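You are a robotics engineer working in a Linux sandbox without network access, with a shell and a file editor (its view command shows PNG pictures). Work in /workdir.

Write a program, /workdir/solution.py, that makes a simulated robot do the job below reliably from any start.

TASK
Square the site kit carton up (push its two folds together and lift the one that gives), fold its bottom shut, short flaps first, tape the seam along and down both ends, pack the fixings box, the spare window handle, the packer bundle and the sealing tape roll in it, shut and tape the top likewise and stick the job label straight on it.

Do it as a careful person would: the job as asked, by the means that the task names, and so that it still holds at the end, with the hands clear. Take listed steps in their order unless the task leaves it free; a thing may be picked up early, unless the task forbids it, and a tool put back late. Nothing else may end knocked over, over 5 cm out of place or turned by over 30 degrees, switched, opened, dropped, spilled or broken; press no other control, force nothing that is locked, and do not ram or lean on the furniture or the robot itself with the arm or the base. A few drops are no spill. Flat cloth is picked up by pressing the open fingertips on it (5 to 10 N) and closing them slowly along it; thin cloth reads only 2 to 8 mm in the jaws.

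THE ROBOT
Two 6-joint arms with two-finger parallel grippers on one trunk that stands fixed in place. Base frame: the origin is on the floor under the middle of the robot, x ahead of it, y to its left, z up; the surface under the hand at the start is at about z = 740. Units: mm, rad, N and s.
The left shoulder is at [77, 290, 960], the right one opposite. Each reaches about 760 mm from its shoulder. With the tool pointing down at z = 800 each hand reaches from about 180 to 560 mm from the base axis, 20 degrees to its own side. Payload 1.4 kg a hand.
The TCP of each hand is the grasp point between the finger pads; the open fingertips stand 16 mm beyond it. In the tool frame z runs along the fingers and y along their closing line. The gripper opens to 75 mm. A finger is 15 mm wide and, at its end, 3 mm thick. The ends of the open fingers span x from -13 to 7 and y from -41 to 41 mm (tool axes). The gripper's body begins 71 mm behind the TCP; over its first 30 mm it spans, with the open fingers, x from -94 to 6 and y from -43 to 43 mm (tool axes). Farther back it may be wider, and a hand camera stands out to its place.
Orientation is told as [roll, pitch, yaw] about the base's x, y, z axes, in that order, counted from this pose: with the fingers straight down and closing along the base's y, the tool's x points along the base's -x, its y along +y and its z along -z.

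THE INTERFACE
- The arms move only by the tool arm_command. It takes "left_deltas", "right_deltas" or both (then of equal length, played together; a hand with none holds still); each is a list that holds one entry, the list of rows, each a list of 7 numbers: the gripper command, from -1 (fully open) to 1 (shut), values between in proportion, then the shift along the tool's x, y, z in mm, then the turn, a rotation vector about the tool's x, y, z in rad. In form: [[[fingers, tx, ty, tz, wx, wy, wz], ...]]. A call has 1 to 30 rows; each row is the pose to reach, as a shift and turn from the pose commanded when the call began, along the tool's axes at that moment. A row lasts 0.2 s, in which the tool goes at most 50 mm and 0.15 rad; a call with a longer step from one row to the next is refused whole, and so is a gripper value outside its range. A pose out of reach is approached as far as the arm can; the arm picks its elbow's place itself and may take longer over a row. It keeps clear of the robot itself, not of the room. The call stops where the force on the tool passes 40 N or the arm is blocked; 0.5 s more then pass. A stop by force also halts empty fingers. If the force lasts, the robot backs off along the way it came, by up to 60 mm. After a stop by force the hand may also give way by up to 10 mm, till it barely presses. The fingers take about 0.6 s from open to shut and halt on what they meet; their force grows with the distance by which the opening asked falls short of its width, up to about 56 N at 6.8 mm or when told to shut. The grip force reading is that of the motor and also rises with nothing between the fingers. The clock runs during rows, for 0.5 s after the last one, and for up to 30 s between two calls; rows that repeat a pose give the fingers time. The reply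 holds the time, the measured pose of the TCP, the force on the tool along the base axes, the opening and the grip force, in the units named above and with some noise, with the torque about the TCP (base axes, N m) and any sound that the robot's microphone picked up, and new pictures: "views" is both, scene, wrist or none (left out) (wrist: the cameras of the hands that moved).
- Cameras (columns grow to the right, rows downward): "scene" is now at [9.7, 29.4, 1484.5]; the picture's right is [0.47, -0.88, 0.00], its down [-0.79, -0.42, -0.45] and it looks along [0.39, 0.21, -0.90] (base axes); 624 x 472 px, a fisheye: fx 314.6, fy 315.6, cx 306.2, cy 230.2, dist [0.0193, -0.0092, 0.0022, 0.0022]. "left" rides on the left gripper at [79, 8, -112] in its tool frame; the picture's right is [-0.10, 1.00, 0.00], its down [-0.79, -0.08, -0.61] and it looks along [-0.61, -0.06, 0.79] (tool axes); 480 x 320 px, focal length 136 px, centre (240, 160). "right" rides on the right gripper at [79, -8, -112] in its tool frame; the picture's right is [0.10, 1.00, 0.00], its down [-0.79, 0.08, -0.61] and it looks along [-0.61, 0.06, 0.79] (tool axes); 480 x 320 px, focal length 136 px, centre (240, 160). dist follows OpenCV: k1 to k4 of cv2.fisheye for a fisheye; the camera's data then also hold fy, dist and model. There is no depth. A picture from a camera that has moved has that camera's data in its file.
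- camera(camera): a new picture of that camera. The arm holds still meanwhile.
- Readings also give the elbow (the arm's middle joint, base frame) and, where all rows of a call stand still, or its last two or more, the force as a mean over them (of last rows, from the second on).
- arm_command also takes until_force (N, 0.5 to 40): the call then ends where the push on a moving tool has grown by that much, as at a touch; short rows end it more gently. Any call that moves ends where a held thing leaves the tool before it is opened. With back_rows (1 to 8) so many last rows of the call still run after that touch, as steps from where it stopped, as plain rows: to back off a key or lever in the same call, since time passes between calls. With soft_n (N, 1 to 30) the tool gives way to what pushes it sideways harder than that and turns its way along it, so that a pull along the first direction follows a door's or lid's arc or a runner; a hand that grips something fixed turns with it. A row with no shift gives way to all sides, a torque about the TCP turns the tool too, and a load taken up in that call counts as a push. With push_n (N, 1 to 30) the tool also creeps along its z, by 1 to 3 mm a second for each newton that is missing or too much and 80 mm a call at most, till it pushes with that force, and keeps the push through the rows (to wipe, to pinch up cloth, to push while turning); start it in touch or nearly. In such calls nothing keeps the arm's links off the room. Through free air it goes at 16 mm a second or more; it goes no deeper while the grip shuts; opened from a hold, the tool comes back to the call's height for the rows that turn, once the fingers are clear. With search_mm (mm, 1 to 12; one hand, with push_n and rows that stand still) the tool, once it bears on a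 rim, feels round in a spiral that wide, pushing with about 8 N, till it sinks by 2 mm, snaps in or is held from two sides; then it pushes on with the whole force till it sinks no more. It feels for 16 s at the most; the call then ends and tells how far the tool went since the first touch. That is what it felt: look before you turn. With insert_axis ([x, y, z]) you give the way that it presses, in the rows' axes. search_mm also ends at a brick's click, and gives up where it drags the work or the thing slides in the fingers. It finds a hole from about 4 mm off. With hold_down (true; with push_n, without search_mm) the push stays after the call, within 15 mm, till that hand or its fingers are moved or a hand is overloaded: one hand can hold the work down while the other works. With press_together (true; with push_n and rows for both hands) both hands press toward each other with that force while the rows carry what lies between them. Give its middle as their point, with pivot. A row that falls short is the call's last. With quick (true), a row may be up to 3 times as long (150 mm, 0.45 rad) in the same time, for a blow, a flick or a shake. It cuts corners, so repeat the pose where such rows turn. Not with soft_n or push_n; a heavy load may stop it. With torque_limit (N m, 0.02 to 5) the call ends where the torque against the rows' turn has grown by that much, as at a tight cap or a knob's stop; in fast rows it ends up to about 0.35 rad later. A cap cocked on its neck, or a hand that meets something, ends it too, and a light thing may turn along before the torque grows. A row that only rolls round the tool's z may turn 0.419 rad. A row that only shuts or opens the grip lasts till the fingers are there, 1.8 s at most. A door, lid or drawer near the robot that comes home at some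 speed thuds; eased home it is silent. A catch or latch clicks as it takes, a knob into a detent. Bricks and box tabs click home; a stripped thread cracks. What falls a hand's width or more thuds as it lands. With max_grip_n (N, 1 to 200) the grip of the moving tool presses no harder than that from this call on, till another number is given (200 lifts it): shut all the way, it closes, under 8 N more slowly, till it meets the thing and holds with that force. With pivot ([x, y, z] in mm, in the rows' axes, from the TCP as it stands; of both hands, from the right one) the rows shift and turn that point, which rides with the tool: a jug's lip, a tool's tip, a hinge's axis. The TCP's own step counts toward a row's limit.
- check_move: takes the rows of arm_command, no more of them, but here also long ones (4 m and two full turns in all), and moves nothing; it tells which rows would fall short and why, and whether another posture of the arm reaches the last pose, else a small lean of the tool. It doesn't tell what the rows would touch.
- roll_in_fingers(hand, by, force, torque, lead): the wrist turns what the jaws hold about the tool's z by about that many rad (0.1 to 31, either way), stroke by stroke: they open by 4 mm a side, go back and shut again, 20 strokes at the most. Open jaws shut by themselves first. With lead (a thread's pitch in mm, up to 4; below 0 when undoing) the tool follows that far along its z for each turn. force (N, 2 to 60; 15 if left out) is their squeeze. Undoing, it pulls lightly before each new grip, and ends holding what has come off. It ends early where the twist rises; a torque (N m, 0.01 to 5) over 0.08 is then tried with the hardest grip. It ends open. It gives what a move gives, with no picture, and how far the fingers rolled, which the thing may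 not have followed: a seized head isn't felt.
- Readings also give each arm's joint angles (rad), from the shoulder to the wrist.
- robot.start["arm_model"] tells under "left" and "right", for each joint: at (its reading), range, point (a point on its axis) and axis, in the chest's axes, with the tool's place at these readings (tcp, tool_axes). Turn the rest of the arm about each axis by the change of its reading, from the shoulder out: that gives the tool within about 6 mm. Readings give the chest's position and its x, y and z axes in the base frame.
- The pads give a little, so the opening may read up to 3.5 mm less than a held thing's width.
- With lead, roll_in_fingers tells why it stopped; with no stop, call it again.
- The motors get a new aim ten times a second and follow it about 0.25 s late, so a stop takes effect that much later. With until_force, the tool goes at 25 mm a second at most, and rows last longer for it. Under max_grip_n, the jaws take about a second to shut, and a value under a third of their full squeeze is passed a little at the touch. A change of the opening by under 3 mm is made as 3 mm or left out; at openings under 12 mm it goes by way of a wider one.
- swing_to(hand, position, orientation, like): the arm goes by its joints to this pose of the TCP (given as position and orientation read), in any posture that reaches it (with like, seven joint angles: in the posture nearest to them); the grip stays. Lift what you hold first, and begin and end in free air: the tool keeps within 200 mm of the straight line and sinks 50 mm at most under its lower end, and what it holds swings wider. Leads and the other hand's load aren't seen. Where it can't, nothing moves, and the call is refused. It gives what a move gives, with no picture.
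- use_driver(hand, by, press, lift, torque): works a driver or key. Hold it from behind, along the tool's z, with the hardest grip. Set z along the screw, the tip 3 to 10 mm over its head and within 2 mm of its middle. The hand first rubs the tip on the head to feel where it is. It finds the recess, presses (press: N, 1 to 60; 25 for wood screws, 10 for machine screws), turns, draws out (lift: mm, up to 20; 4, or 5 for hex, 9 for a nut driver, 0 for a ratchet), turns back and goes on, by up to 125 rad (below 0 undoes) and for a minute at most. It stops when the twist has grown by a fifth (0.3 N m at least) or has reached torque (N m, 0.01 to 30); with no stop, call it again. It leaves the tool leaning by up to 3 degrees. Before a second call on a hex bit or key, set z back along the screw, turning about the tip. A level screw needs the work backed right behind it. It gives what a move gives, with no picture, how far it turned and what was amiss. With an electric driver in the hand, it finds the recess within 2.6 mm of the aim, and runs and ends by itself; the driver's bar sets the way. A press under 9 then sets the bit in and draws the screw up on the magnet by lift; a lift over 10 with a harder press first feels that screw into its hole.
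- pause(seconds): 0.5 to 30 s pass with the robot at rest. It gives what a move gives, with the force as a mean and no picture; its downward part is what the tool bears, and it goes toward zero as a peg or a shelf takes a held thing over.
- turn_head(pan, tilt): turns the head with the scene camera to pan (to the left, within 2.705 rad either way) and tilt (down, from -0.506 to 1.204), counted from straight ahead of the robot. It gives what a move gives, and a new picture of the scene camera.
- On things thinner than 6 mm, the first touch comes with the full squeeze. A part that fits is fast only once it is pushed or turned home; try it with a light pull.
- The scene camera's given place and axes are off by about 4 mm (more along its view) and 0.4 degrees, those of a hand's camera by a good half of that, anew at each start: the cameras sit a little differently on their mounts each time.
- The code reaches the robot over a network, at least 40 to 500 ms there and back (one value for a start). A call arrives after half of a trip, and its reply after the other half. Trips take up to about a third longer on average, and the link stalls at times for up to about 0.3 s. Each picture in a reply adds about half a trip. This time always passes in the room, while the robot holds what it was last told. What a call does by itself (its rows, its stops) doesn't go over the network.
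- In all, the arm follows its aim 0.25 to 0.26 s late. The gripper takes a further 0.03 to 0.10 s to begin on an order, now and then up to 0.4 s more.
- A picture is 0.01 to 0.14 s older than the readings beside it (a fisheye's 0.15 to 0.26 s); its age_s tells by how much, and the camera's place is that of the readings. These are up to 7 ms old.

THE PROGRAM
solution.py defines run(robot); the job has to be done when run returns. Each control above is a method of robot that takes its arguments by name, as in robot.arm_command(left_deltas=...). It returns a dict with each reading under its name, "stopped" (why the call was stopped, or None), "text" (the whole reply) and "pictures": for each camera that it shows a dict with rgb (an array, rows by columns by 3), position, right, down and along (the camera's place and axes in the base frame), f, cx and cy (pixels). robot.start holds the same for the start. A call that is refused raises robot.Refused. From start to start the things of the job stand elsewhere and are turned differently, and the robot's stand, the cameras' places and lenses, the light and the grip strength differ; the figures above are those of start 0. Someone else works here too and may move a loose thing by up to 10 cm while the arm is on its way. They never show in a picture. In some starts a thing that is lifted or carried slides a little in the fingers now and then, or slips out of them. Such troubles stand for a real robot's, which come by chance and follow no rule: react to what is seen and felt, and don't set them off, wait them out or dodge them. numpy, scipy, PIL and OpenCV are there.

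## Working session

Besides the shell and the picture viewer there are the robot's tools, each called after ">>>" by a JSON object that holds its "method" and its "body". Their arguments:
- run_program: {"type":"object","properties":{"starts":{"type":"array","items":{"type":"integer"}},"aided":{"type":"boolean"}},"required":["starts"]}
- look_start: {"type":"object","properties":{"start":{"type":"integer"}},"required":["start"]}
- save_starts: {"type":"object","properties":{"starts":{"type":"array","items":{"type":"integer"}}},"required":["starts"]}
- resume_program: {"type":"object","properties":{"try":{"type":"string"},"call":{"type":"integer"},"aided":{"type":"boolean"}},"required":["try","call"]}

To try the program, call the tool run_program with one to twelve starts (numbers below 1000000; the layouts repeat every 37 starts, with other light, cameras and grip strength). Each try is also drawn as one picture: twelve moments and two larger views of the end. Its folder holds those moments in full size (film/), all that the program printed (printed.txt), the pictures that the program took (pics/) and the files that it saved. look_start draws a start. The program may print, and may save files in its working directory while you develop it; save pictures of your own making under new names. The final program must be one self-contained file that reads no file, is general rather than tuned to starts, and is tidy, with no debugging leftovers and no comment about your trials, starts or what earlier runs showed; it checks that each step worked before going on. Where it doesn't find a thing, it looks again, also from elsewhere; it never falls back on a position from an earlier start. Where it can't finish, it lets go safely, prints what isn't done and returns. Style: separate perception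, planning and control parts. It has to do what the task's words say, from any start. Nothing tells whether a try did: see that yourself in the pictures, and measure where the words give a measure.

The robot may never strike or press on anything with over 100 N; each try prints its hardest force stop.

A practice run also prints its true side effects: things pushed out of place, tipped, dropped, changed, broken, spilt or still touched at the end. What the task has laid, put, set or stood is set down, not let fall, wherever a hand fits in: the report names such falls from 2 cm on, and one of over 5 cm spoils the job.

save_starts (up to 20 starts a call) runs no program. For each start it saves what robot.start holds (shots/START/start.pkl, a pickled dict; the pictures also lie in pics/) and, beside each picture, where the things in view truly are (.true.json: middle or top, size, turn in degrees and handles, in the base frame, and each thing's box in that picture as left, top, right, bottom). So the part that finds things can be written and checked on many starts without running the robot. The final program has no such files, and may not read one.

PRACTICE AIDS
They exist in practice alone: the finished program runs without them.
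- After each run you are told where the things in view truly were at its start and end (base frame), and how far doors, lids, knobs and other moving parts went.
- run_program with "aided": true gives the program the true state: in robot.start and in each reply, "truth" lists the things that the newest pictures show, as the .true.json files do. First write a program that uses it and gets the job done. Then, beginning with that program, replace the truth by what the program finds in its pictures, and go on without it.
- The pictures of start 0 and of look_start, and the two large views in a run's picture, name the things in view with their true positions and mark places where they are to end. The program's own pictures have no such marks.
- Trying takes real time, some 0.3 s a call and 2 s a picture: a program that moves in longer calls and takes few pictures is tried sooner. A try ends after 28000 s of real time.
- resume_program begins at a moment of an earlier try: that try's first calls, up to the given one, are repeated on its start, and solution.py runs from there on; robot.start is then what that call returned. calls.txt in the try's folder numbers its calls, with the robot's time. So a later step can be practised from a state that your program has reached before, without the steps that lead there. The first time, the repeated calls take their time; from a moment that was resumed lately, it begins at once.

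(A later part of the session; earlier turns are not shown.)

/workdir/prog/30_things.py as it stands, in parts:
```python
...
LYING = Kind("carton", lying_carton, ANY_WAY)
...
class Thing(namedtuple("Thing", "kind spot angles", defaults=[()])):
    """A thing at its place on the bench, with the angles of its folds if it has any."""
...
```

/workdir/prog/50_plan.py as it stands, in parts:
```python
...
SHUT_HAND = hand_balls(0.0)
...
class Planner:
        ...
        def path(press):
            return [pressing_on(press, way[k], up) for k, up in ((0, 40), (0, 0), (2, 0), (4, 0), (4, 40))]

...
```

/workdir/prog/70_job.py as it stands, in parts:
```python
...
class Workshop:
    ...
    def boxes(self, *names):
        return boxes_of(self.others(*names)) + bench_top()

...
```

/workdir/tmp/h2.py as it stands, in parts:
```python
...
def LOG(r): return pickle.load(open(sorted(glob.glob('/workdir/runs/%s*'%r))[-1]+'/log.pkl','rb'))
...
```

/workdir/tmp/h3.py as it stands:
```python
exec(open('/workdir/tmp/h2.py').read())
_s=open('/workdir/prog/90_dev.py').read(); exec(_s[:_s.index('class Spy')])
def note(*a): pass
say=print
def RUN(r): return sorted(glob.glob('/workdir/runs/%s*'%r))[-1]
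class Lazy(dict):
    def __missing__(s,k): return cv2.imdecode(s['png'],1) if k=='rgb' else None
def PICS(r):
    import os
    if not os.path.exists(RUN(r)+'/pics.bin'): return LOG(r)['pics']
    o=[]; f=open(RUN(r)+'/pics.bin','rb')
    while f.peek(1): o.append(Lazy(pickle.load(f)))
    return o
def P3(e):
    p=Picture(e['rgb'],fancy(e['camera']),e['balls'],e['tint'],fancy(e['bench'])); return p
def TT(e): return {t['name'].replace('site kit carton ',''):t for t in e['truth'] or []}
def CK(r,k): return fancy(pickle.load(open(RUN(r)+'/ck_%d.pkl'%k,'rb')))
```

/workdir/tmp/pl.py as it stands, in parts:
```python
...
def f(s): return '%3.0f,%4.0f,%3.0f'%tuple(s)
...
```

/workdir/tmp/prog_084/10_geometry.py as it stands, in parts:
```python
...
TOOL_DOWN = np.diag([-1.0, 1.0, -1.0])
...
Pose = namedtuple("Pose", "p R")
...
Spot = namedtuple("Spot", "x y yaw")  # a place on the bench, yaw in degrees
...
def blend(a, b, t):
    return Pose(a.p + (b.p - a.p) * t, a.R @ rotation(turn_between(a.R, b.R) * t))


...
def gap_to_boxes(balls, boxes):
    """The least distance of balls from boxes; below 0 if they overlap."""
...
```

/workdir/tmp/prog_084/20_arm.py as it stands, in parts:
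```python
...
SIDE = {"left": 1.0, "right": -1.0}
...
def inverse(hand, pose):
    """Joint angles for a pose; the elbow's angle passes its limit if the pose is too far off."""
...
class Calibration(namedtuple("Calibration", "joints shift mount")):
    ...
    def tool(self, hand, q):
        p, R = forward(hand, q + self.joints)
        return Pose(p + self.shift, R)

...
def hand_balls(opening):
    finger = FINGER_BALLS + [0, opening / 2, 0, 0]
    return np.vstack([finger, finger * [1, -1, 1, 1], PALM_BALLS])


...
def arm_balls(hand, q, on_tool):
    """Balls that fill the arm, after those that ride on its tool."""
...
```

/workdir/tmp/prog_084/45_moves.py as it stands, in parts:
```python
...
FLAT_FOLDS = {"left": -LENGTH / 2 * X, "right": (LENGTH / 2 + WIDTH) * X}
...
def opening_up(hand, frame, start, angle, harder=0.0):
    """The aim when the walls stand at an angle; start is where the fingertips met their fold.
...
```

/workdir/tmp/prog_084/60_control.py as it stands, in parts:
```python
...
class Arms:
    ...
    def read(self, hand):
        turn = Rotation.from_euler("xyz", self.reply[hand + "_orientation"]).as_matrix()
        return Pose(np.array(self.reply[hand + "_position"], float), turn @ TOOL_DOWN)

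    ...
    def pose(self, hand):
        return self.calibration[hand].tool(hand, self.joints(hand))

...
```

```bash
cd /workdir; sed -n 215,630p prog/50_plan.py
```

```text
Transfer = namedtuple("Transfer", "hand thing grasp target")
Drag = namedtuple("Drag", "presses thing spot")
Shift = namedtuple("Shift", "hold landed")
ACROSS, ASLANT = Spot(410, -20, -90), Spot(400, -20, -60)  # for the first flaps, and on the way there
ALONG = Spot(435, -40, -19)  # for the other flaps and for the tape
SQUARING_SLIDE = 42.0  # how far the left fold gives way while the right one is lifted
OVER_FLAPS = TABLE + TO_SHUT_FACE + TO_FLAP_EDGES + 20


def grip_paths(hand, frame, grasp, height):
    pose = compose(frame, grasp)
    return {hand: [Aim(pose), Aim(above(pose, height))]}


def packing_merits(carton):
    for kind in CONTENTS:
        hand, walls = hand_balls(GRIPS[kind].width + 6), open_walls(carton)
        yield choose(itertools.product(grasps(kind), berths(carton, kind)), lambda way: [
            merit(grip_paths("left", way[1], way[0], OVER_FLAPS - way[1].p[2]), walls, hand, 7)]).merit


def finger_room(thing):
    grip = GRIPS[thing.kind]
    middle, half = np.array([grip.xs[0], grip.y, 0.0]), np.array([30, grip.width / 2 + 24, 1])
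    return block(thing.frame, middle - half, middle + half)


def alike(thing):
    """The thing, turned in each way that it looks the same."""
    step = {ROUND: 20, EITHER_END: 180}.get(thing.kind.yaws, 360)
    return [thing.moved(thing.spot._replace(yaw=thing.spot.yaw + turn)) for turn in range(0, 360, step)]


class Planner:
    """Chooses places, holds and grasps among the things as they were last seen."""

    def __init__(self, bench, things):
        self.bench, self.things = bench, things
        self.front, self.left = bench.spot.x - BENCH_DEPTH / 2, bench.spot.y + BENCH_WIDTH / 2

    def obstacles(self, *but):
        return boxes_of(thing for name, thing in self.things.items() if name not in but)

    def around(self, *but):
        return self.obstacles(*but) + bench_top(8)

    def grid(self, xs, ys, yaws, first):
        spots = [Spot(*spot) for spot in itertools.product(xs, ys, yaws)]
        return sorted(spots, key=lambda spot: apart(spot, first) + 2 * abs(spot.yaw - first.yaw))

    def standing_room(self, thing, room=30.0, inside=95.0):
        """Merit of a place: well within the bench's edge and clear of the other things."""
        own = thing.boxes()
        gaps = [gap_on_bench(a, b) for a in own for b in self.obstacles(thing.kind.name)
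                if apart(a.centre, b.centre) < math.hypot(*a.half[:2]) + math.hypot(*b.half[:2]) + 2 * room]
        if thing.kind in CONTENTS:
            footing = 1 - overhang(self.bench, np.vstack([corners(box) for box in own])).max() / 10
        else:
            footing = ramp(-overhang(self.bench, np.mean([box.centre for box in own], axis=0)), 40, inside)
        return min(footing, min(gaps, default=2 * room) / room)

    def free_to_slide(self, thing, spot):
        way = [thing.moved(between(thing.spot, spot, share)) for share in np.linspace(0, 1, 5)]
        start, *later = (self.standing_room(step, 10) for step in way)
        return min(later) >= min(start, 0.5) - 0.1

    def transfer(self, thing, targets, options, walls=None, hands=tuple(SIDE)):
        """How to take a thing, with one of some grasps, to one of some frames."""
        def placing(target):
            yield merit(grip_paths(hand, target, grasp, OVER_FLAPS - target.p[2] if walls else 45), there, narrow, 7)
            if is_slid(thing.kind, grasp):
                way = [pose_of(between(thing.spot, spot_of(target), share)) for share in np.linspace(0, 1, 9)]
                yield merit({hand: [Aim(compose(frame, grasp)) for frame in way]}, around, narrow, 7)
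                yield math.inf if self.free_to_slide(thing, spot_of(target)) else 0.0

        around = self.around(thing.kind.name)
        there = walls + self.around(thing.kind.name, "carton") if walls else around
        best, narrow = Choice(0.0, None), hand_balls(GRIPS[thing.kind].width + 6)
        for grasp, hand in itertools.product(options, hands):
            wide = hand_balls(jaws_for(thing.kind, grasp) - 2)
            pick = choose(alike(thing), lambda turned: [
                merit(grip_paths(hand, turned.frame, grasp, HOVER), around, wide, 8)])
            if pick.merit > best.merit:
                place = choose(targets, placing)
                if min(pick.merit, place.merit) > best.merit:
                    best = Choice(min(pick.merit, place.merit),
                                  Transfer(hand, pick.option, grasp, place.option))
            if best.merit >= 0.85:
                break
        return best

    def parking(self, thing, spots, suits=lambda parked: True, count=60):
        """A transfer to one of the first few spots that are free and that suit."""
        def free(parked):
            return (self.standing_room(parked, 14) >= 1 and all(
                gap_on_bench(finger_room(a), box) > 0 for other in others
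                for a, b in ((parked, other), (other, parked)) if a.kind in GRIPS for box in b.boxes()))

        others = [other for other in self.things.values() if other.kind is not thing.kind]
        frames = (parked.frame for parked in map(thing.moved, spots) if free(parked) and suits(parked))
        return self.transfer(thing, list(itertools.islice(frames, count)), grasps(thing.kind, True))

    def facing_left_arm(self, xs, ys, turn=0.0):
        return [Spot(x, y, bearing((x, y, 0) - shoulder("left")) / 2 + turn) for y in ys for x in xs]

    def store(self, thing):
        """Spots to the left of where the carton is worked on, from the bench's corner outwards.
        The roll, which might roll off, is rather kept away from the edges."""
        def order(spot):
            near_edge = max(overhang(self.bench, pose_of(spot).p) + 75, 0)
            return 0.6 * spot.x - spot.y + 4 * near_edge * (thing.kind is ROLL)

        spots = self.facing_left_arm(range(int(self.front) + 30, 590, 14),
                                     range(min(int(self.left) - 16, 400), 150, -7))
        return sorted((spot for spot in spots if not self.in_the_way(thing.moved(spot), 6)), key=order)

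    def in_the_way(self, thing, margin=0.0):
        nearest = min(solid.points[:, 1].min() for solid in thing.solids())
        return nearest < np.clip(self.left - 190, 130, 215) + margin

    def askew(self, thing):
        """How far the handle is turned from the only way round that it can be packed."""
        wanted, = self.facing_left_arm(thing.spot[:1], thing.spot[1:2])
        return wrap(thing.spot.yaw - wanted.yaw) if thing.kind is HANDLE else 0.0

    def clearing(self):
        """The next transfer or drag that makes room for the work, or None if there is none."""
        def away(thing):
            return apart(thing.spot, shoulder("left"))

        def ways():
            for thing in strays:
                yield self.parking(thing, self.store(thing), count=120)
            for thing in (thing for thing in strays if away(thing) > 500 or abs(self.askew(thing)) > 85):
                spots = self.facing_left_arm(range(int(self.front) + 30, 480, 20), range(140, -41, -20),
                                             np.clip(self.askew(thing), -70, 70))
                yield self.parking(thing, spots, count=150)
                for aside in (40, 20, 0, -20, 60, -40) if away(thing) > 450 else ():
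                    yield self.drag(thing, Spot(thing.spot.x - 110, thing.spot.y + aside, thing.spot.yaw))

        items = [self.things[kind.name] for kind in CONTENTS]
        strays = [thing for thing in items
                  if self.in_the_way(thing) or away(thing) > 570 or abs(self.askew(thing)) > 65]
        return first_good(ways(), 0.5).option

    def into_carton(self, thing):
        carton = self.things["carton"]
        return self.transfer(thing, berths(carton, thing.kind), grasps(thing.kind), open_walls(carton), ("left",))

    def packing(self, kind):
        """The transfer of a thing into the carton, or else to where it can be taken better."""
        thing = self.things[kind.name]
        best = self.into_carton(thing)
        if best.merit < 0.35:
            spots = self.facing_left_arm(range(int(self.front) + 30, 500, 30),
                                         range(min(int(self.left) - 25, 400), -120, -20))
            nearer = self.parking(thing, spots, lambda parked: self.into_carton(parked).merit > best.merit + 0.2, 4)
            best = nearer if nearer.option else best
        return best.option_or("no way is found to pack the " + kind.name)

    def to_hand(self, gun):
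        return merit(grip_paths("right", gun.frame, TAPING_GRASP, HOVER), self.around(GUN.name), hand_balls(47), 10)

    def gun_nearer(self):
        gun = self.things[GUN.name]
        way = bearing((400 - gun.spot.x, -450 - gun.spot.y, 0))
        spots = [Spot(*(gun.frame.p + far * heading(way + turn))[:2], gun.spot.yaw)
                 for far in (130, 80) for turn in (0, 20, -20, 40, -40, 60, 80)]
        return first_good((self.drag(gun, spot) for spot in spots), 0.5)

    def gun_to_hand(self):
        """A transfer that lays the gun so that it can be taken for taping, even if it lands a
        little off, or else a drag that brings it nearer."""
        def suits(gun):
            return all(self.to_hand(gun.moved(Spot(*np.add(gun.spot, off)))) >= 1
                       for off in ((0, 0, 0), (16, -20, 0), (8, -8, 6), (8, -8, -6)))

        spots = [Spot(x, y, bearing((x, y, 0) - shoulder("right")) + turn)
                 for x in range(int(self.front) + 50, 520, 25) for y in range(-700, -359, 25)
                 for turn in (75, 90, 105)]
        spots.sort(key=lambda spot: apart(spot, self.things[GUN.name].spot) + spot.y)
        best = self.parking(self.things[GUN.name], spots, suits, 25)
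        return best if best.option else self.gun_nearer()

    def gun_home(self, home):
        """A transfer to the gun's own place, or as little short of it as the arm's reach demands."""
        gun, out = self.things[GUN.name], bearing(pose_of(home).p - shoulder("right"))
        turn = np.clip(wrap(out - home.yaw), -1, 1)
        spots = [Spot(*(pose_of(home).p - short * heading(out))[:2], home.yaw + 0.6 * short * turn)
                 for short in (0, 10, 20)]
        return self.transfer(gun, [pose_of(spot) for spot in spots], grasps(GUN, True), hands=("right",))

    def spot_for(self, thing, merits, spots):
        """Where the thing is now if that will do, else the first of the spots that suits well,
        even if the thing lands a little off it."""
        def robust(spot):
            yield from merits(thing.moved(spot))
            for off in ((7, 7, 3), (7, -7, -3), (-7, 0, 0)):
                yield from (value / 0.6 for value in merits(thing.moved(Spot(*np.add(spot, off)))))

        here = choose([thing], merits).merit
        if here >= 0.6:
            return thing.spot
        best = choose(spots, robust)
        if best.merit < 0.3:
            best = choose(spots, lambda spot: merits(thing.moved(spot)))
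        if here > 0 and (best.merit < 1.6 * here or near(best.option, thing.spot, 14, 5)):
            return thing.spot
        return best.option_or("no place suits the " + thing.kind.name)

    def carton_spots(self, yaws, first):
        xs = range(max(345, int(self.front) + 60), 520, 15)[:8]
        return self.grid(xs, range(-160, 161, 20), yaws, first)

    def squaring_spot(self, lying):
        """Where the carton can be squared, if it isn't yet, and then stood up, or a stop on the way there."""
        def reach(there):
            if not is_square(there):
                ends = np.array([point(there.frame, *FLAT_FOLDS[hand] - 25 * SIDE[hand] * X) for hand in SIDE])
                yield -overhang(self.bench, ends).max() / 10
                yield merit(squaring_paths(there), boxes, room=15)
            yield fit_flap_hold(squared(there), ASLANT, boxes).merit * (1 + 2 * is_square(there))

        def merits(there):
            tube = squared(there)
            yield self.standing_room(there._replace(angles=(125.0,)), 10)
            yield self.passage(tube, FlapHold(tube, ACROSS._replace(x=xs[0]), 1, 0, 0, True))
            yield from reach(there)

        def in_one_drag(there):
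            yield from merits(there)
            if there is not lying:
                yield self.drag(lying, there.spot).merit

        def by_way_of(stop):
            yield self.drag(lying, stop).merit
            yield max(self.drag(lying.moved(stop), goal).merit, 0.1 * (not near(stop, lying.spot, 40, 15)))

        boxes = self.obstacles("carton")
        xs = [x for x in (355, 362, 370, *range(380, 520, 20)) if x >= self.front + 55][:7]
        yaws = [lying.spot.yaw + wrap(yaw - lying.spot.yaw) for yaw in (-70, -80, -85, -90, -100, -110)]
        spots = self.grid(xs, range(-225, 1, 25), yaws, lying.spot)
        if not is_flat(lying) and choose([lying], reach).option:
            return lying.spot  # dragging would skew it
        with contextlib.suppress(Trouble):
            return self.spot_for(lying, in_one_drag, spots)
        goal = self.spot_for(lying, merits, spots)
        return choose(spots, by_way_of).option_or("the carton can't be dragged to a place that suits it")

    def drag(self, thing, spot):
        """Which hands press where, and how pitched, to slide a thing to a spot."""
        def path(press):
            return [pressing_on(press, way[k], up) for k, up in ((0, 40), (0, 0), (2, 0), (4, 0), (4, 40))]

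        def pressing(places):
            found = [choose((Press(hand, place, pitch, roll * SIDE[hand]) for pitch in (10, 22, 34, 45, 55, 62)
                             for roll in (1, -1)), lambda press: [merit({hand: path(press)}, boxes, room=12)])
                     for hand, place in places.items()]
            worst = min(choice.merit for choice in found)
            if worst > 0 and len(found) == 2:
                worst = min(worst, (arms_apart(*(path(choice.option) for choice in found)) - 25) / 10)
            return Choice(worst, Drag([choice.option for choice in found], thing, spot))

        boxes = self.obstacles(thing.kind.name)
        way = [between(thing.spot, spot, share) for share in np.linspace(0, 1, 5)]
        if not self.free_to_slide(thing, spot):
            return Choice(0.0, None)
        return first_good(map(pressing, press_places(thing, spot)), 1.0)

    def passage(self, carton, hold):
        """Merit of the room that the carton has on its way, or of what it gains if it starts with little."""
        first, *later = (carton_on_its_way(carton, hold, share) for share in np.linspace(0, 0.8, 11))
        balls = np.vstack([self.things[kind.name].balls() for kind in (FEEDER, GUN, *CONTENTS)
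                           if kind.name in self.things])
        return (gap_to_boxes(balls, later) - min(gap_to_boxes(balls, [first]) - 14, 0)) / 20

    def shift(self, carton, hold_for, landings, merits=lambda landed: ()):
        """The best of some ways for the carton to land, with the hold that takes it there."""
        def all_merits(landed):
            yield self.standing_room(landed)
            yield self.passage(carton, hold_for(carton, landed.spot))
            yield fit_hold(hold_for(carton, landed.spot), boxes).merit
            yield from merits(landed)

        boxes = self.around("carton")
        best = choose(landings, all_merits)
        return best._replace(option=best.option and Shift(
            fit_hold(hold_for(carton, best.option.spot), boxes).option, best.option))

    def stand_up(self, lying):
        """Stands the carton where its first flaps can be folded, or else on the way there."""
        def landing(wanted, merits):
            def all_merits(landed):
                yield from merits(landed)
                yield self.by_flap(lying, landed).merit

            spots = self.carton_spots((wanted.yaw, wanted.yaw + 10), wanted)[:120]
            return choose((Thing(UPSIDE_DOWN, spot, OPEN) for spot in spots), all_merits)

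        ways = (ACROSS, self.short_flap_merits), (ASLANT, lambda landed: [self.standing_room(landed)])
        best = first_good(itertools.starmap(landing, ways), 0.8)
        return self.by_flap(lying, best.option_or("no place is found to stand the carton"))

    def by_flap(self, carton, landed):
        def way(drawn):
            ease, hold = fit_flap_hold(carton, landed.spot, self.obstacles("carton"), drawn)
            return Choice(hold and min(ease, self.passage(carton, hold)) or 0.0, Shift(hold, landed))

        return first_good(map(way, (False, True) if carton.kind is LYING else (False,)), 0.8)

    def carry(self, carton, spot):
        """The first of one or two shifts that take the standing carton to a spot."""
        def straight(start):
            return self.shift(start, carrying, [start.moved(spot)])

        if carton.kind is UPSIDE_DOWN and max(carton.angles[2:]) < 15:
            best = self.by_flap(carton, carton.moved(spot))
            if best.merit >= 0.5:
                return best
        best = straight(carton)
        if best.merit < 0.5 and carton.kind is UPSIDE_DOWN and min(carton.angles) > 75:
            best = max(best, self.shift(carton, functools.partial(carrying, lift=FEEDER_HEIGHT + 40),
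                                        [carton.moved(spot)]), key=lambda choice: choice.merit)
        halfway = between(carton.spot, spot, 0.5)
        by_ends = carton.spot.yaw < -50 and carton.kind is not ON_END
        if best.merit < 0.5:
            stops = self.carton_spots((-38, -46, -54) if by_ends else (halfway.yaw, -3), halfway)[:160]
            best = max(best, self.shift(carton, functools.partial(carrying, by_ends=by_ends),
                                        map(carton.moved, stops), lambda stop: [straight(stop).merit]),
                       key=lambda choice: choice.merit)
        return best

    def short_flap_merits(self, carton):
        yield self.standing_room(carton, inside=68.0)
        yield merit(short_flap_paths(carton), self.around("carton"))

    def crease(self, carton, side):
        def merits(crease):
            ways = (0, 55), (0, 0), (CREASED, 0), (CREASE_REST, 55)
            yield merit({crease.hand: [creasing(crease, carton, *way) for way in ways]}, self.around("carton"))

        hands = ("right", "left")[::side]
        return choose((Crease(hand, side, turn) for turn in (20, 35, 50) for hand in hands), merits)

    def folding_spot(self, carton):
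        def merits(there):
            yield from self.short_flap_merits(there)
            if there is not carton and carton.kind is UPSIDE_DOWN:
                yield self.by_flap(carton, there).merit

        if carton.kind is UPRIGHT:
            return self.spot_for(carton, merits, self.carton_spots((-14, -19, -24), ALONG))
        return self.spot_for(carton, merits, self.carton_spots((-80, -90, -98), ACROSS))

    def taping_spot(self, carton):
        gun = np.vstack([carried(Thing(GUN, carton.spot), TAPING_GRASP), hand_balls(GRIPS[GUN].width)])

        def merits(carton):
            paths = taping_paths(carton)
            yield self.standing_room(carton, inside=80.0)
            yield (66 - sag_under_gun(paths["right"][0].pose)) / 14  # more would overtax the arm
            yield merit(long_flap_paths(carton), self.around("carton"))
            yield merit(paths, self.around("carton", GUN.name), gun, 18)
            yield from (self.crease(carton, side).merit for side in uncreased(carton))

        return self.spot_for(carton, merits, self.carton_spots((-7, -14, -19, -24, -30), ALONG))

    def packing_spot(self, carton):
        def merits(carton):
            yield self.standing_room(carton, 40, 62.0)
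            yield from packing_merits(carton)

        return self.spot_for(carton, merits, self.carton_spots((-20,), carton.spot))

    def tipping_spot(self, carton, tipping):
        def merits(there):
            yield self.standing_room(there)
            yield fit_hold(tipping(there, there.spot), self.around("carton")).merit

        return self.spot_for(carton, merits, self.carton_spots((-12, 0), carton.spot))

    def tip_on_end(self, carton):
        def onward(on_end):
            yield fit_hold(tipping_upright(on_end, on_end.spot), self.around("carton")).merit

        spot = self.tipping_spot(carton, tipping_on_end)
        if spot != carton.spot:
            return self.carry(carton, spot)
        spots = self.carton_spots((-12, 0), Spot(420, carton.spot.y / 2, -12))[:90]
        return self.shift(carton, tipping_on_end, (Thing(ON_END, spot) for spot in spots), onward)

    def tip_upright(self, carton):
        spots = self.carton_spots((-20, -10, 0), Spot(400, carton.spot.y, -20))[:90]
        best = self.shift(carton, tipping_upright, (Thing(UPRIGHT, spot, OPEN) for spot in spots))
        return best if best.merit > 0.25 else self.carry(carton, self.tipping_spot(carton, tipping_upright))

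    def labelling(self, carton):
        feeder, fixed = self.things[FEEDER.name], self.around("carton")
        around = boxes_of([carton, self.things[LEAFLET.name]]) + bench_top(8)

        def merits(pinch):
            yield merit(laying_paths(pinch, carton), fixed, room=15)
            yield merit(label_paths(pinch, feeder), around, hand_balls(30), 15)

        return choose((Pinch(hand, turn, roll, place)
                       for turn in (0, -15, 15, -30, 30, -45, 45, -60, 60) for hand in SIDE
                       for roll in (1, -1) for place in LABEL_PLACES), merits)

    def labelling_spot(self, carton):
        def merits(carton):
            yield self.standing_room(carton, 15)
            yield self.labelling(carton).merit

        return self.spot_for(carton, merits, self.carton_spots((-25, 0), carton.spot)[::3])
```

```bash
cd /workdir; sed -n 130,240p prog/65_skills.py
```

```text
                    break
                through(68, 68, harder)
            if flat():
                through(60, 0)
                raise Trouble("the carton stays flat")
        through(angle, 100)
        through(100, 143)
        self.arms.wait(8)
        back = [opening_up("right", frame, starts["right"], angle) for angle in (130, 110, 100)]
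        self.follow({"right": back[:2] + [Aim(raised(back[2].pose, 55))]}, 10)

    def reach_flap(self, hand, before, at):
        for aim in (before, at):
            self.arms.settle(hand, Aim(aim.pose), 3)

    def pinch_flap(self, hand):
        self.arms.fingers(25.0, **{hand: 0.0})
        note('pinch',self.arms.opening(hand))
        expect(1 < self.arms.opening(hand) < 15, "the flap is not in the jaws")

    def crease(self, crease, carton, start):
        def path(angles, down):
            return {crease.hand: [creasing(crease, carton, angle, 0, down) for angle in angles]}

        self.reach_flap(crease.hand, creasing(crease, carton, start, 50), creasing(crease, carton, start))
        self.pinch_flap(crease.hand)
        self.follow(path([start], 6), 4, 1)
        self.follow(path(np.linspace(start, CREASED, 9), 6), 4, 5)
        self.follow(path(np.linspace(CREASED, CREASE_REST, 5), 4), 5)
        self.follow(path([CREASE_REST], 0), 5)
        self.arms.fingers(**{crease.hand: 40.0})
        self.follow({crease.hand: [creasing(crease, carton, CREASE_REST, 60)]}, 8)

    def move_by_the_flap(self, hold):
        """Slanted jaws would break the flap's crease, so they first lift it into line with them."""
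        def path(first, last, count):
            return {"left": [by_the_flap(hold, share, 0, CARTON_WEIGHT * np.clip(min(10 * share - 2, 8 - 10 * share), 0, 1))
                             for share in np.linspace(first, last, count)]}

        arms, in_line = self.arms, 0.0
        self.reach_flap("left", by_the_flap(hold, 0, 50), by_the_flap(hold, 0))
        for lifted in range(7, hold.slant - 8, 7):
            arms.fingers(25.0, left=10 + 0.7 * (hold.slant + 7 - lifted))
            arms.trim["left"][2] = max(arms.trim["left"][2], 6)
            in_line = np.interp(lifted, 90 - np.array(TIPPED[1]), TIPPED[0])
            arms.settle("left", by_the_flap(hold, in_line), 3, 5.0)
            note('cage',lifted,arms.opening('left'),arms.pose('left').p-by_the_flap(hold,in_line).pose.p)
        self.pinch_flap("left")
        arms.trim["left"] /= 2
        self.follow(path(in_line, 1, 21), 8, 2)
        self.arms.fingers(left=40.0)
        self.follow({"left": [by_the_flap(hold, 1, 60)]}, 8)

    def shift(self, hold):
        """Takes the carton between the fingertips and sets it down where the hold ends."""
        def spread():
            return np.linalg.norm(self.arms.tip("left") - self.arms.tip("right")) - 2 * hold.half

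        self.follow(both(lambda hand, force: swinging(hand, hold, 0, force), (0, SQUEEZE)), 5, 1)
        for first, last in ((0, 0.3), (0.3, 0.7), (0.7, 1)):
            note('spread',spread())
            expect(abs(spread()) < 25, "the carton is not between the fingertips")
            self.follow(both(lambda hand, share: swinging(hand, hold, share, SQUEEZE),
                             np.linspace(first, last, 7)), 8, 2 * (last > 0.5))
        self.follow({hand: [swinging(hand, hold, 1), beside(hand, hold, True)] for hand in SIDE})

    def bend_flaps(self, on_flap, carton, angles, seconds):
        """Takes a pair of flaps through some angles, each hand pushing square on its flap and as
        hard as that needs, and keeps them so while the creases set. Tells whether they went all the way."""
        def reached(hand, angle):
            tip = self.arms.reached(hand, on_flap(hand, carton, angle))
            return min(angle + np.arange(-30, 16),
                       key=lambda tried: np.linalg.norm(on_flap(hand, carton, tried).point - tip))

        pushes, bent, back = dict.fromkeys(SIDE, 2.5), dict.fromkeys(SIDE, angles[0]), []
        for angle in angles:
            for _ in range(6):
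                self.follow({hand: [on_flap(hand, carton, angle)._replace(
                    force=on_flap(hand, carton, min(bent[hand], angle), pushes[hand]).force)] for hand in SIDE}, 4, 1)
                for hand in SIDE:
                    bent[hand] = reached(hand, angle)
                    pushes[hand] = np.clip(pushes[hand] + np.clip((angle - bent[hand]) / 7, -1.5, 1.5), 1.5, 10)
                note('bend',angle,np.array(list(pushes.values())),np.array([angle-bent[h] for h in SIDE]))
                if angle - min(bent.values()) < 6:
                    break
            back.insert(0, angle - 10)
            astray = self.miss(both(lambda hand, angle: on_flap(hand, carton, angle), [angle])) > 24
            if astray:
                break
        else:
            self.arms.wait(seconds)
        self.follow(both(lambda hand, angle: on_flap(hand, carton, angle, gap=18),
                         [angle for angle in back if angle > 0.25 * back[0]] or [0]), 8)
        return not astray

    def hold_shut(self, carton, hold):
        self.follow({"left": [hold(carton, 20, 4), hold(carton, 0, 18)]}, stay=1)
        return self.arms.reached("left", hold(carton))[2] - hold(carton).point[2]

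    def peel_label(self, pinch, frame):
        """Jaws that meet more than the label have caught the feeder's lip, and take it shorter."""
        arms, hand = self.arms, pinch.hand
        arms.settle(hand, pinching(pinch, frame, *LABEL_PEEL[0], back=35), 3)
        for back in (0, 7, 14):
            arms.fingers(**{hand: 32.0})
            arms.settle(hand, pinching(pinch, frame, *LABEL_PEEL[0], back=back), 3)
            arms.fingers(**{hand: 0.0})
            note('label pinch',arms.opening(hand))
            if arms.opening(hand) < 1.5:
                return self.follow({hand: [pinching(pinch, frame, *way, back=back) for way in LABEL_PEEL]}, 4)
        raise Trouble("the jaws catch the label's feeder")
```

```bash
cd /workdir; cat tmp/sq2.py | head -20; cat > tmp/a1.py <<'EOF'
exec(open('/workdir/tmp/h3.py').read())
ck=CK('087_start453',1); T=ck['job']['things']; f=T['label feeder']; print(f)
flat=Thing(LYING,Spot(427,-169,-90),(2.0,))
for a in (0,30,60,100,104,108,112,116,120,125,130,135,143):
    aim=opening_up('left',flat.frame,FLAT_FOLDS['left'],a)
    B=arm_balls('left',inverse('left',aim.pose),SHUT_HAND)
    print(a,aim.pose.p.round(),[min((round(gap_to_boxes(b[None],[bx])),k) for k,b in enumerate(B)) for bx in f.boxes()])
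for c in LOG('087_start453')['calls']:
    if 139<=c['n']<=144: print(c['n'],c['name'],c['reply'].get('stopped'),{k:(np.array(v[0]).round(1)[[0,-1]].tolist(),len(v[0])) for k,v in c['args'].items() if k=='left_deltas'})
EOF
python3 tmp/a1.py; cat tmp/pl.py
```

```text
exec(open('/workdir/tmp/h3.py').read())
def state(r,k=2):
    ck=CK(r,k); j=ck['job']; return Planner(j['bench'],dict(j['things']))
def show(P,c,xs,ys,yaws):
    boxes=P.obstacles('carton'); x0=max(355,int(P.front)+55)
    for yaw in yaws:
      for x in xs:
        o=''
        for y in ys:
            t=c.moved(Spot(x,y,yaw)); tube=Thing(LYING,Spot(*point(t.frame,-42,0,0)[:2],yaw),(90.,))
            m=[merit(squaring_paths(t),boxes,room=15),P.standing_room(t._replace(angles=(125.,)),10),P.passage(tube,FlapHold(tube,ACROSS._replace(x=x0),1,0,0)),fit_flap_hold(tube,ASLANT,boxes).merit]
            m.append(P.drag(c,t.spot).merit)
            o+=' | %d '%y+' '.join('%4.1f'%np.clip(v,-9,9) for v in m)
        print(yaw,x,o)
if __name__=='__main__':
  for r,s in (('378',(378,-227,-69)),('401',(355,-74,-69)),('398',(384,-194,-102))):
    P=state('083_start'+r,1); c=P.things['carton'].moved(Spot(*s)); P.things['carton']=c
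    print(r,'front %.0f'%P.front,np.round(P.things['label feeder'].spot),np.round(P.things['tape gun'].spot),'squaring/room/passage/hold/drag')
    show(P,c,(355,380),(-150,-190,-225,-260),(-70,-85,-100))
Thing(kind=Kind(name='label feeder', build=<function rigid.<locals>.<lambda> at 0x7fc167524cc0>, yaws=range(-180, 180, 10)), spot=Spot(x=np.float64(559.1283376128756), y=np.float64(102.54625567208687), yaw=np.float64(-7.14557855541887)), angles=())
0 [422. -50. 753.] [(32, 25), (38, 25)]
30 [422. -50. 753.] [(32, 25), (38, 25)]
60 [423. -49. 752.] [(27, 25), (32, 25)]
100 [423. -47. 750.] [(21, 25), (22, 26)]
104 [423. -31. 760.] [(17, 25), (9, 25)]
108 [423. -15. 770.] [(18, 25), (-8, 25)]
112 [423.   1. 780.] [(22, 25), (-10, 25)]
116 [423.  17. 790.] [(27, 25), (0, 25)]
120 [423.  33. 800.] [(33, 25), (10, 25)]
125 [423.  53. 812.] [(43, 25), (22, 25)]
130 [423.  73. 825.] [(53, 25), (35, 25)]
135 [423.  93. 837.] [(64, 25), (47, 7)]
143 [423. 125. 857.] [(85, 9), (66, 7)]
exec(open('/workdir/tmp/h4.py').read())
def f(s): return '%3.0f,%4.0f,%3.0f'%tuple(s)
import os; SHORT=os.environ.get('SHORT')
LAST=[1]; _sf=Planner.spot_for
def sf(self,thing,merits,spots):
    r=_sf(self,thing,merits,spots); LAST[0]=min(merits(thing if r==thing.spot else thing.moved(r))); return r
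Planner.spot_for=sf
def go(n):
    L=LAY[n]; T=dict(L['things']); P=Planner(L['bench'],T); o='%2d fr%3.0f F %s'%(n,P.front,f(T['carton'].spot)); t0=time.process_time(); tm=[]; ims=[]
    def tk():
        nonlocal t0; t=time.process_time(); tm.append(t-t0); t0=t
    def carry(c,pick):
        nonlocal o
        for k in range(3):
            s=pick(c)
            if s==c.spot:
                if LAST[0]<0.6: o+=' !!%.1f'%LAST[0]
                return c
            m,sh=P.carry(c,s); o+=' >%s%s(%.1f)'%('F' if sh and isinstance(sh.hold,FlapHold) else 'H' if sh and sh.hold.lift>50 else '',f(sh.landed.spot) if sh else f(s),m)
            if not sh: raise Trouble('carry')
            c=sh.landed
        raise Trouble('loop')
    try:
        def do(tr):
            nonlocal o
            if isinstance(tr,Drag): o+=' DRAG'+tr.presses[0].hand[0]; T[tr.thing.kind.name]=tr.thing.moved(tr.spot); return
            k=tr.thing.kind; o+=' %s%s'%(k.name[0],'R' if tr.hand=='right' and k is not GUN else '')+'(%.0f/%.0f)'%(math.degrees(math.acos(-tr.grasp.R[2,2])),abs(math.degrees(math.asin(tr.grasp.R[2,1]))))
            if tr.target.p[2]>TABLE+1: del T[k.name]
            else: T[k.name]=Thing(k,Spot(*tr.target.p[:2],bearing(tr.target.R[:,0])))
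        for k in range(10):
            tr=P.clearing()
            if not tr: break
            do(tr)
        o+=''.join(' LEFT '+k.name for k in CONTENTS if P.in_the_way(T[k.name])); tk(); ims.append(top(T.values(),L['bench'],str(n),6.0))
        if SHORT=='2': return o,ims
        c=T['carton']
        for j in range(4):
            s=P.squaring_spot(c)
            if s==c.spot: break
            d=P.drag(c,s); o+=' drag %s(%.1f)'%(f(s),d.merit); c=c.moved(s)
        tk(); o+=' !!%.1f'%LAST[0] if LAST[0]<0.6 else ''
        m,sh=P.stand_up(Thing(LYING,Spot(*point(pose_of(s),-45,0,0)[:2],s.yaw),(90.,))); tk(); c=sh.landed; o+=' up %s(%.1f %d/%d)'%(f(c.spot),m,sh.hold.turn,sh.hold.slant)
        c=carry(c,P.folding_spot); o+=' T'
        c=carry(c._replace(angles=(85,85,0,0)),P.taping_spot); tk(); T['carton']=c; home=T[GUN.name].spot
        if SHORT: return o+' t '+' '.join('%.0f'%x for x in tm),ims
        m,tr=P.gun_to_hand(); do(tr); o+='%s(%.1f)'%(f(T[GUN.name].spot),m); tk()
        o+=' E'; c=carry(c._replace(angles=SHUT),lambda c:P.tipping_spot(c,tipping_on_end)); m,sh=P.tip_on_end(c); c=sh.landed; o+=' end %s(%.1f)'%(f(c.spot),m)
        m,sh=P.tip_upright(c); c=sh.landed; o+=' upr %s(%.1f)'%(f(c.spot),m); tk()
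        o+=' P'; c=carry(c,P.packing_spot); tk(); T['carton']=c
        for k in CONTENTS:
            for j in range(3):
                if k.name in T: o+=' %.1f'%P.into_carton(T[k.name]).merit; do(P.packing(k))
        tk(); o+=' S'; c=carry(c,P.folding_spot); o+=' T'; c=carry(c._replace(angles=(85,85,0,0)),P.taping_spot); tk()
        T['carton']=c; m,tr=P.gun_home(home); do(tr); o+=' L'; c=carry(c._replace(angles=SHUT),P.labelling_spot); m,p=P.labelling(c); o+=' %s %d(%.1f)'%(p.hand[0],p.turn,m); tk()
    except Exception as e: o+=' FAIL %r'%e
    return o+' t '+' '.join('%.0f'%x for x in tm),ims
if __name__=='__main__':
    from multiprocessing import Pool
    with Pool(2) as p:
        I=[]
        for o,i in p.imap(go,[int(a) for a in sys.argv[1:]] or range(37)): print(o,flush=True); I+=i
        save(I,5)Traceback (most recent call last):
  File "/workdir/tmp/a1.py", line 9, in <module>
    if 139<=c['n']<=144: print(c['n'],c['name'],c['reply'].get('stopped'),{k:(np.array(v[0]).round(1)[[0,-1]].tolist(),len(v[0])) for k,v in c['args'].items() if k=='left_deltas'})
                                                                                                                                             ~^^^^^^^^
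KeyError: 'args'
```

```bash
cd /workdir; cat prog/90_dev.py; sed -n 1,200p prog/60_control.py
```

```text
import pickle, traceback, time
np.set_printoptions(precision=1, suppress=True, linewidth=170)
ALLKINDS={k:v for k,v in list(globals().items()) if isinstance(v,Kind)}
def plain(x):
    if isinstance(x,Kind): return ('#kind',[k for k,v in ALLKINDS.items() if v is x][0])
    if isinstance(x,tuple) and hasattr(x,'_fields'): return ('#nt',type(x).__name__,[plain(v) for v in x])
    if isinstance(x,Camera): return ('#cam',plain(x.pose),x.focal,x.centre,x.distortion)
    if isinstance(x,dict): return {k:plain(v) for k,v in x.items() if k not in ('pictures','robot','arms','eyes','skills','arm_model','text')}
    if isinstance(x,(list,tuple)): return type(x)(plain(v) for v in x)
    return x
def fancy(x):
    if isinstance(x,tuple) and len(x) and isinstance(x[0],str) and x[0][:1]=='#':
        if x[0]=='#kind': return ALLKINDS[x[1]]
        if x[0]=='#cam': return Camera(fancy(x[1]),*x[2:])
        return globals()[x[1]](*[fancy(v) for v in x[2]])
    if isinstance(x,dict): return {k:fancy(v) for k,v in x.items()}
    if isinstance(x,(list,tuple)): return type(x)(fancy(v) for v in x)
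    return x
class Spy:
    def __init__(s,robot): s.r=robot; s.start=robot.start; s.Refused=robot.Refused; s.n=0; s.T={}; s.calls=[]; s.pics=[]; s.notes=[]; s.job=None; s.raw=None
    def __getattr__(s,name):
        def call(**k):
            r=getattr(s.r,name)(**k); s.n+=1; s.raw=r
            for t in r.get('truth') or []: s.T[t['name'].replace('site kit carton ','')]=t
            if 'left_position' in r:
                import sys; f=sys._getframe(1); st=[]
                while f: st.append('%s:%d'%(f.f_code.co_name,f.f_lineno)); f=f.f_back
                s.calls.append(dict(told=s.job and plain(dict(s.job.arms.told)),n=s.n,name=name,stack=st[:8],reply=plain({a:b for a,b in r.items() if a!='truth'})))
            return r
        return call
SPY=None
def note(*a):
    SPY.notes.append('#%d '%SPY.n+' '.join('%.2f'%x if isinstance(x,float) else str(x) for x in a))
def say(*a): note(*a); print(SPY.notes[-1])
_take=Eyes.take
def take(self,name):
    p,g=_take(self,name); j=SPY.job
    flush()
    SPY.pics.append(dict(n=SPY.n,cam=name,png=cv2.imencode('.png',np.asarray(SPY.raw['pictures'][name]['rgb'],np.uint8),[cv2.IMWRITE_PNG_COMPRESSION,1])[1],picture=p,given=plain(g),things=plain(j.things),bench=plain(j.bench),truth=SPY.raw.get('truth'),step=SPY.step,q={h:self.arms.joints(h) for h in SIDE},read=plain({h:self.arms.read(h) for h in SIDE}),cal=plain(self.arms.calibration)))
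    return p,g
Eyes.take=take
def state(job): return plain(dict(job=vars(job),A=vars(job.arms),E=vars(job.eyes),n=SPY.n,T=SPY.T))
def flush():
    while SPY.pics:
        e=SPY.pics.pop()
        with open('pics.bin','ab') as f: pickle.dump(dict(e,picture=None,camera=plain(e['picture'].camera),balls=e['picture'].arms,tint=e['picture'].tint),f)
def dump():
    flush(); pickle.dump(dict(calls=SPY.calls,notes=SPY.notes),open('log.pkl','wb')); open('notes.txt','w').write('\n'.join(SPY.notes)+'\n')
def run(robot):
    global SPY
    SPY=Spy(robot); job=SPY.job=Job(SPY); at=None; SPY.step=''
    if RESUME:
        d=fancy(pickle.loads(RESUME)); vars(job).update(d['job']); vars(job.arms).update(d['A']); vars(job.eyes).update(d['E']); SPY.n=d['n']; SPY.T=d['T']; at=d['at']; job.eyes.bench=job.bench
    try:
        for k,(name,step) in enumerate(dev_steps(job)):
            if at is not None and k<=at: continue
            SPY.step=name; t0=time.process_time(); job.attempt(step,TRIES); note('== %d %s'%(k,name),'cpu',time.process_time()-t0,'clock',job.arms.reply['clock'])
            try: pickle.dump(dict(state(job),at=k),open('ck_%d.pkl'%k,'wb'))
            except Exception as e: say('no checkpoint',repr(e))
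            if STOP is not None and k>=STOP: break
        say('ended after',k,name)
    except Exception as e:
        say('FAILED in',k,name,repr(e)); note(traceback.format_exc()); print(traceback.format_exc().splitlines()[-3])
    finally: dump()
# --------------------------------------------------------------------------------------
# Control
# --------------------------------------------------------------------------------------

Load = namedtuple("Load", "weight centre balls")  # what a hand carries, in its tool's axes
NOTHING = Load(0.0, np.zeros(3), np.zeros((0, 4)))
Shortfall = namedtuple("Shortfall", "row why mm rad")


def expect(holds, complaint):
    if not holds:
        raise Trouble(complaint)


def paced(start, goal, step, turn):
    """Rows that take the hands from some poses to others, in steps and turns no longer than these."""
    count = math.ceil(max(max(np.linalg.norm(goal[hand].p - start[hand].p) / step,
                              np.linalg.norm(turn_between(start[hand].R, goal[hand].R)) / turn, 1)
                          for hand in goal))
    return [{hand: blend(start[hand], goal[hand], n / count) for hand in goal} for n in range(1, count + 1)]


def shortfalls(reply):
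    found = {hand: re.search(r"row (\d+): ([^;]*); short by ([\d.]+) mm and ([\d.]+) rad", str(reply[key]))
             for hand in SIDE for key in reply if f"{hand} hand out of reach" in key}
    return {hand: Shortfall(int(match[1]), match[2], float(match[3]), float(match[4]))
            for hand, match in found.items() if match}


def stopped_at(start, goal, short):
    """Where a hand is left on its way from one row to the next."""
    whole = np.linalg.norm(goal.p - start.p) + 200 * np.linalg.norm(turn_between(start.R, goal.R))
    return blend(goal, start, min(1.0, (short.mm + 200 * short.rad) / max(whole, 1.0)))


class Arms:
    """Moves the hands to true poses, making up for their errors and for their softness."""

    def __init__(self, robot):
        self.robot = robot
        self.reply = robot.start
        self.calibration = {hand: Calibration.of(np.zeros(15)) for hand in SIDE}
        self.told = {hand: self.read(hand) for hand in SIDE}
        self.asked = {hand: min(self.opening(hand), WIDE_OPEN) for hand in SIDE}
        self.load = dict.fromkeys(SIDE, NOTHING)
        self.trim = {hand: np.zeros(3) for hand in SIDE}
        self.unsure = set(SIDE)  # hands whose commanded pose is not known exactly
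        self.heard = ""

    def read(self, hand):
        turn = Rotation.from_euler("xyz", self.reply[hand + "_orientation"]).as_matrix()
        return Pose(np.array(self.reply[hand + "_position"], float), turn @ TOOL_DOWN)

    def opening(self, hand):
        return float(self.reply[hand + "_opening"])

    def joints(self, hand):
        return inverse(hand, self.read(hand))

    def pose(self, hand):
        return self.calibration[hand].tool(hand, self.joints(hand))

    def tip(self, hand):
        return point(self.pose(hand), *FINGERTIP)

    def on_tool(self, hand):
        return np.vstack([self.load[hand].balls, hand_balls(max(self.opening(hand), 0.0))])

    def balls(self, hand):
        return arm_balls(hand, inverse(hand, self.pose(hand)), self.on_tool(hand))

    def sag(self, hand, pose):
        weight, centre, _ = self.load[hand]
        return give(hand, inverse(hand, pose), point(pose, *centre)) @ (weight * UP)

    def felt(self, hand, at):
        """The force that the tool puts on something at a point, from how its joints give way."""
        pose = self.pose(hand)
        bent = inverse(hand, self.told[hand]) - self.joints(hand) - self.sag(hand, pose)
        return np.linalg.lstsq(give(hand, inverse(hand, pose), at) / FRICTION[:, None],
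                               bent / FRICTION, rcond=None)[0]

    def order(self, hand, aim):
        """The pose to command for an aim. If it lay too far off, the arm would count as blocked."""
        q = self.calibration[hand].readings(hand, Pose(aim.pose.p + self.trim[hand], aim.pose.R))
        bend = give(hand, inverse(hand, aim.pose), aim.point) @ aim.force
        lag = np.linalg.norm(forward(hand, q + bend).p - forward(hand, q).p)
        bend *= min(1.0, (45 + 4.2 * np.linalg.norm(aim.force)) / max(lag, 1.0))
        return forward(hand, within_limits(q + self.sag(hand, aim.pose) + bend))

    def row(self, hand, pose):
        p, R = self.told[hand]
        return [1 - 2 * self.asked[hand] / WIDE_OPEN, *(R.T @ (pose.p - p)).tolist(),
                *turn_between(R, pose.R).tolist()]

    def play(self, rows, **options):
        """A row that falls short ends its call. If that is by little, the rest are played on."""
        while rows:
            rows = [dict(self.told), *(row for last, goal in zip([self.told, *rows], rows)
                                       for row in paced(last, goal, 48.0, 0.145))]
            self.reply = self.robot.arm_command(**options, **{
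                hand + "_deltas": [[self.row(hand, row[hand]) for row in rows[1:31]]] for hand in rows[1]})
            self.heard += " " + str(self.reply.get("heard") or "")
            if self.reply["stopped"]:
                self.told, self.unsure = {hand: self.read(hand) for hand in SIDE}, set(SIDE)
                raise Trouble(self.reply["stopped"])
            shorts = shortfalls(self.reply)
            last = min((short.row for short in shorts.values()), default=len(rows[1:31]))
            self.told.update(rows[last])
            for hand, short in shorts.items():
                note('short',hand,short)
                self.told[hand] = stopped_at(rows[last - 1][hand], rows[last][hand], short)
                self.unsure.add(hand)
            for hand, short in shorts.items():
                expect(short.mm < 20 and short.rad < 0.1, f"the {hand} hand falls short ({short.why})")
            rows = rows[last + 1:]

    def move(self, step=20.0, turn=0.1, stay=0, **paths):
        """Takes each hand through its list of aims, in straight lines and in step with the other."""
        last, rows = self.told, []
        for k in range(max(len(path) for path in paths.values())):
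            goal = {hand: self.order(hand, path[min(k, len(path) - 1)]) for hand, path in paths.items()}
            rows += [{hand: reachable(hand, pose) for hand, pose in row.items()}
                     for row in paced(last, goal, step, turn)]
            last = goal
        self.play(rows + rows[-1:] * stay)

    def reached(self, hand, aim):
        """Where the point of the tool is that the aim is about."""
        return point(self.pose(hand), *aim.pose.R.T @ (aim.point - aim.pose.p))

    def settle(self, hand, aim, tries=4, tolerance=1.5, against=None, step=6.0):
        """Goes to an aim and trims out what friction leaves, but not along the way it pushes."""
        against = unit(aim.force) if aim.force.any() else against
        for _ in range(tries):
            self.move(step, 0.05, 1, **{hand: [aim]})
            miss = aim.point - self.reached(hand, aim)
            if against is not None:
                miss -= (miss @ against) * against
            if np.linalg.norm(miss) < tolerance:
                break
            self.trim[hand] = np.clip(self.trim[hand] + np.clip(0.6 * miss, -6, 6), -25, 25)
        return self.reached(hand, aim)

    def feel(self, hand, aim, way, far, step=4.0):
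        """Steps from an aim along a way until the tool, once under way, no longer follows.
        Gives where that is."""
        last, gains = self.reached(hand, aim), []
        for distance in np.arange(8, far + 20, step):
            here = self.settle(hand, aim.shifted(distance * way), 1, 0.0, way)
            gains.append((here - last) @ way / step)
            if max(gains[-2:]) < 0.3 and max(gains) > 0.6:
                return here
            last = here
        raise Trouble(f"the {hand} hand feels nothing where it should")

    def wait(self, seconds):
        self.reply = self.robot.pause(seconds=seconds)

    def relax(self):
        """Stops pushing."""
        for hand in SIDE:
            self.trim[hand] = np.zeros(3)
        self.move(8.0, **{hand: [Aim(self.pose(hand))] for hand in SIDE})

    def back_off(self, hand):
        """Draws a hand back along its fingers and a little up, as far as it can go."""
        p, R = self.pose(hand)
        with contextlib.suppress(Trouble):
            self.move(8.0, **{hand: [Aim(Pose(p + up * UP - back * R[:, 2], R)) for up, back in ((15, 5), (20, 45))]})

    def fingers(self, force=200.0, **openings):
        if any(abs(self.asked[hand] - opening) > 1 for hand, opening in openings.items()):
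            self.asked.update(openings)
            self.play([{hand: self.told[hand] for hand in openings}] * 7, max_grip_n=force)

    def travel(self, hand, goal, boxes):
        """Goes by the joints to a pose, keeping clear of the boxes and of the other arm."""
        self.trim[hand] = np.zeros(3)
        if hand in self.unsure:
            with contextlib.suppress(self.robot.Refused):
                self.swing(hand, self.pose(hand))
        here = within_limits(inverse(hand, self.pose(hand)))
        way = route(hand, here, within_limits(inverse(hand, goal)), self.on_tool(hand), boxes,
                    self.balls(OTHER[hand]))
        if way is None:
            raise Trouble(f"the {hand} hand finds no free way")
        path = []
        for q in way:
            count = int(np.abs(q - here).max() / 0.11) + 2
            shares = [*np.linspace(0, 1, count + 1)[1:-1], 1 - 0.4 / count, 1]
            path += [Aim(forward(hand, here + (q - here) * share)) for share in shares]
            here = q
        self.move(25.0 if self.load[hand].weight else 45.0, 0.14, 1, **{hand: path})

    def swing(self, hand, goal):
        """Lets the robot find the way, which also makes the commanded pose known exactly."""
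        pose = self.order(hand, Aim(goal))
        self.reply = self.robot.swing_to(
            hand=hand, position=pose.p.tolist(), like=np.insert(inverse(hand, pose), 2, 0.0).tolist(),
```

```bash
cd /workdir; cat > tmp/lab.py <<'EOF'
exec(open('/workdir/tmp/h3.py').read())
import os
# lab.py MINRUN : nearest the arms came to the label, by caller
for r in sorted(glob.glob('/workdir/runs/0[89]*')+glob.glob('/workdir/runs/1*')):
    n=os.path.basename(r)
    if int(n[:3])<int(sys.argv[1]) or not os.path.exists(r+'/ck_0.pkl') or not os.path.exists(r+'/log.pkl'): continue
    ck=CK(n,0); cal=ck['A']['calibration']; lab=ck['job']['things']['label feeder'].boxes()[1:]
    last={}; worst={}
    for e in LOG(n)['calls']:
        if any('label' in s for s in e['stack']): break
        for h in SIDE:
            R=Rotation.from_euler('xyz',e['reply'][h+'_orientation']).as_matrix()@TOOL_DOWN
            p=cal[h].tool(h,inverse(h,Pose(np.array(e['reply'][h+'_position'],float),R)))
            who=[s.split(':')[0] for s in e['stack'] if s.split(':')[0] not in ('play','move','follow','settle','through','call','<dictcomp>')][0]
            if h in last and who not in ('travel','swing'):
                d=np.linalg.norm(p.p-last[h].p)
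                if d>1 and np.linalg.norm(p.p-lab[0].centre)<400:
                    for t in np.linspace(0,1,2+int(d/12))[1:]:
                        q=inverse(h,blend(last[h],p,t)); g=gap_to_boxes(arm_balls(h,q,hand_balls(e['reply'][h+'_opening'])),lab)
                        if g<worst.get(who,(22,))[0]: worst[who]=(round(g),e['n'],h[0])
            last[h]=p
    if worst: print(n,int(n.split('start')[1])%37,worst)
EOF
python3 tmp/lab.py 82
```

```text
082_start305 9 {'push_folds_together': (20, 141, 'l'), 'open_up': (6, 146, 'l'), 'shift': (19, 620, 'l')}
082_start352 19 {'grip': (21, 62, 'l')}
082_start353 20 {'grip': (4, 61, 'l'), 'lift': (13, 64, 'l')}
082_start354 21 {'grip': (16, 39, 'l')}
083_start378 8 {'fingers': (19, 42, 'l'), 'lift': (18, 43, 'l')}
083_start398 28 {'fingers': (22, 79, 'l'), 'open_up': (19, 168, 'l')}
083_start403 33 {'fingers': (16, 63, 'l')}
084_start411 4 {'grip': (21, 500, 'l')}
084_start412 5 {'grip': (10, 83, 'l'), 'shift': (22, 698, 'l')}
084_start415 8 {'fingers': (18, 42, 'l'), 'lift': (19, 43, 'l')}
084_start426 19 {'grip': (19, 62, 'l')}
084_start428 21 {'grip': (17, 39, 'l')}
084_start435 28 {'open_up': (6, 150, 'l'), 'shift': (21, 617, 'l')}
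084_start438 31 {'shift': (12, 700, 'l')}
084_start439 32 {'grip': (15, 64, 'l'), 'fingers': (21, 65, 'l')}
087_start445 1 {'grip': (21, 112, 'l'), 'fingers': (20, 113, 'l'), 'lift': (22, 114, 'l'), 'open_up': (16, 156, 'l')}
087_start449 5 {'grip': (9, 83, 'l')}
087_start452 8 {'fingers': (19, 41, 'l')}
087_start453 9 {'push_folds_together': (16, 136, 'l'), 'open_up': (-7, 141, 'l')}
087_start458 14 {'grip': (9, 62, 'l'), 'lift': (18, 64, 'l'), 'shift': (13, 704, 'l')}
087_start463 19 {'grip': (2, 81, 'l'), 'fingers': (16, 83, 'l'), 'lift': (16, 85, 'l')}
087_start464 20 {'grip': (4, 61, 'l'), 'fingers': (11, 63, 'l'), 'lift': (13, 64, 'l')}
```

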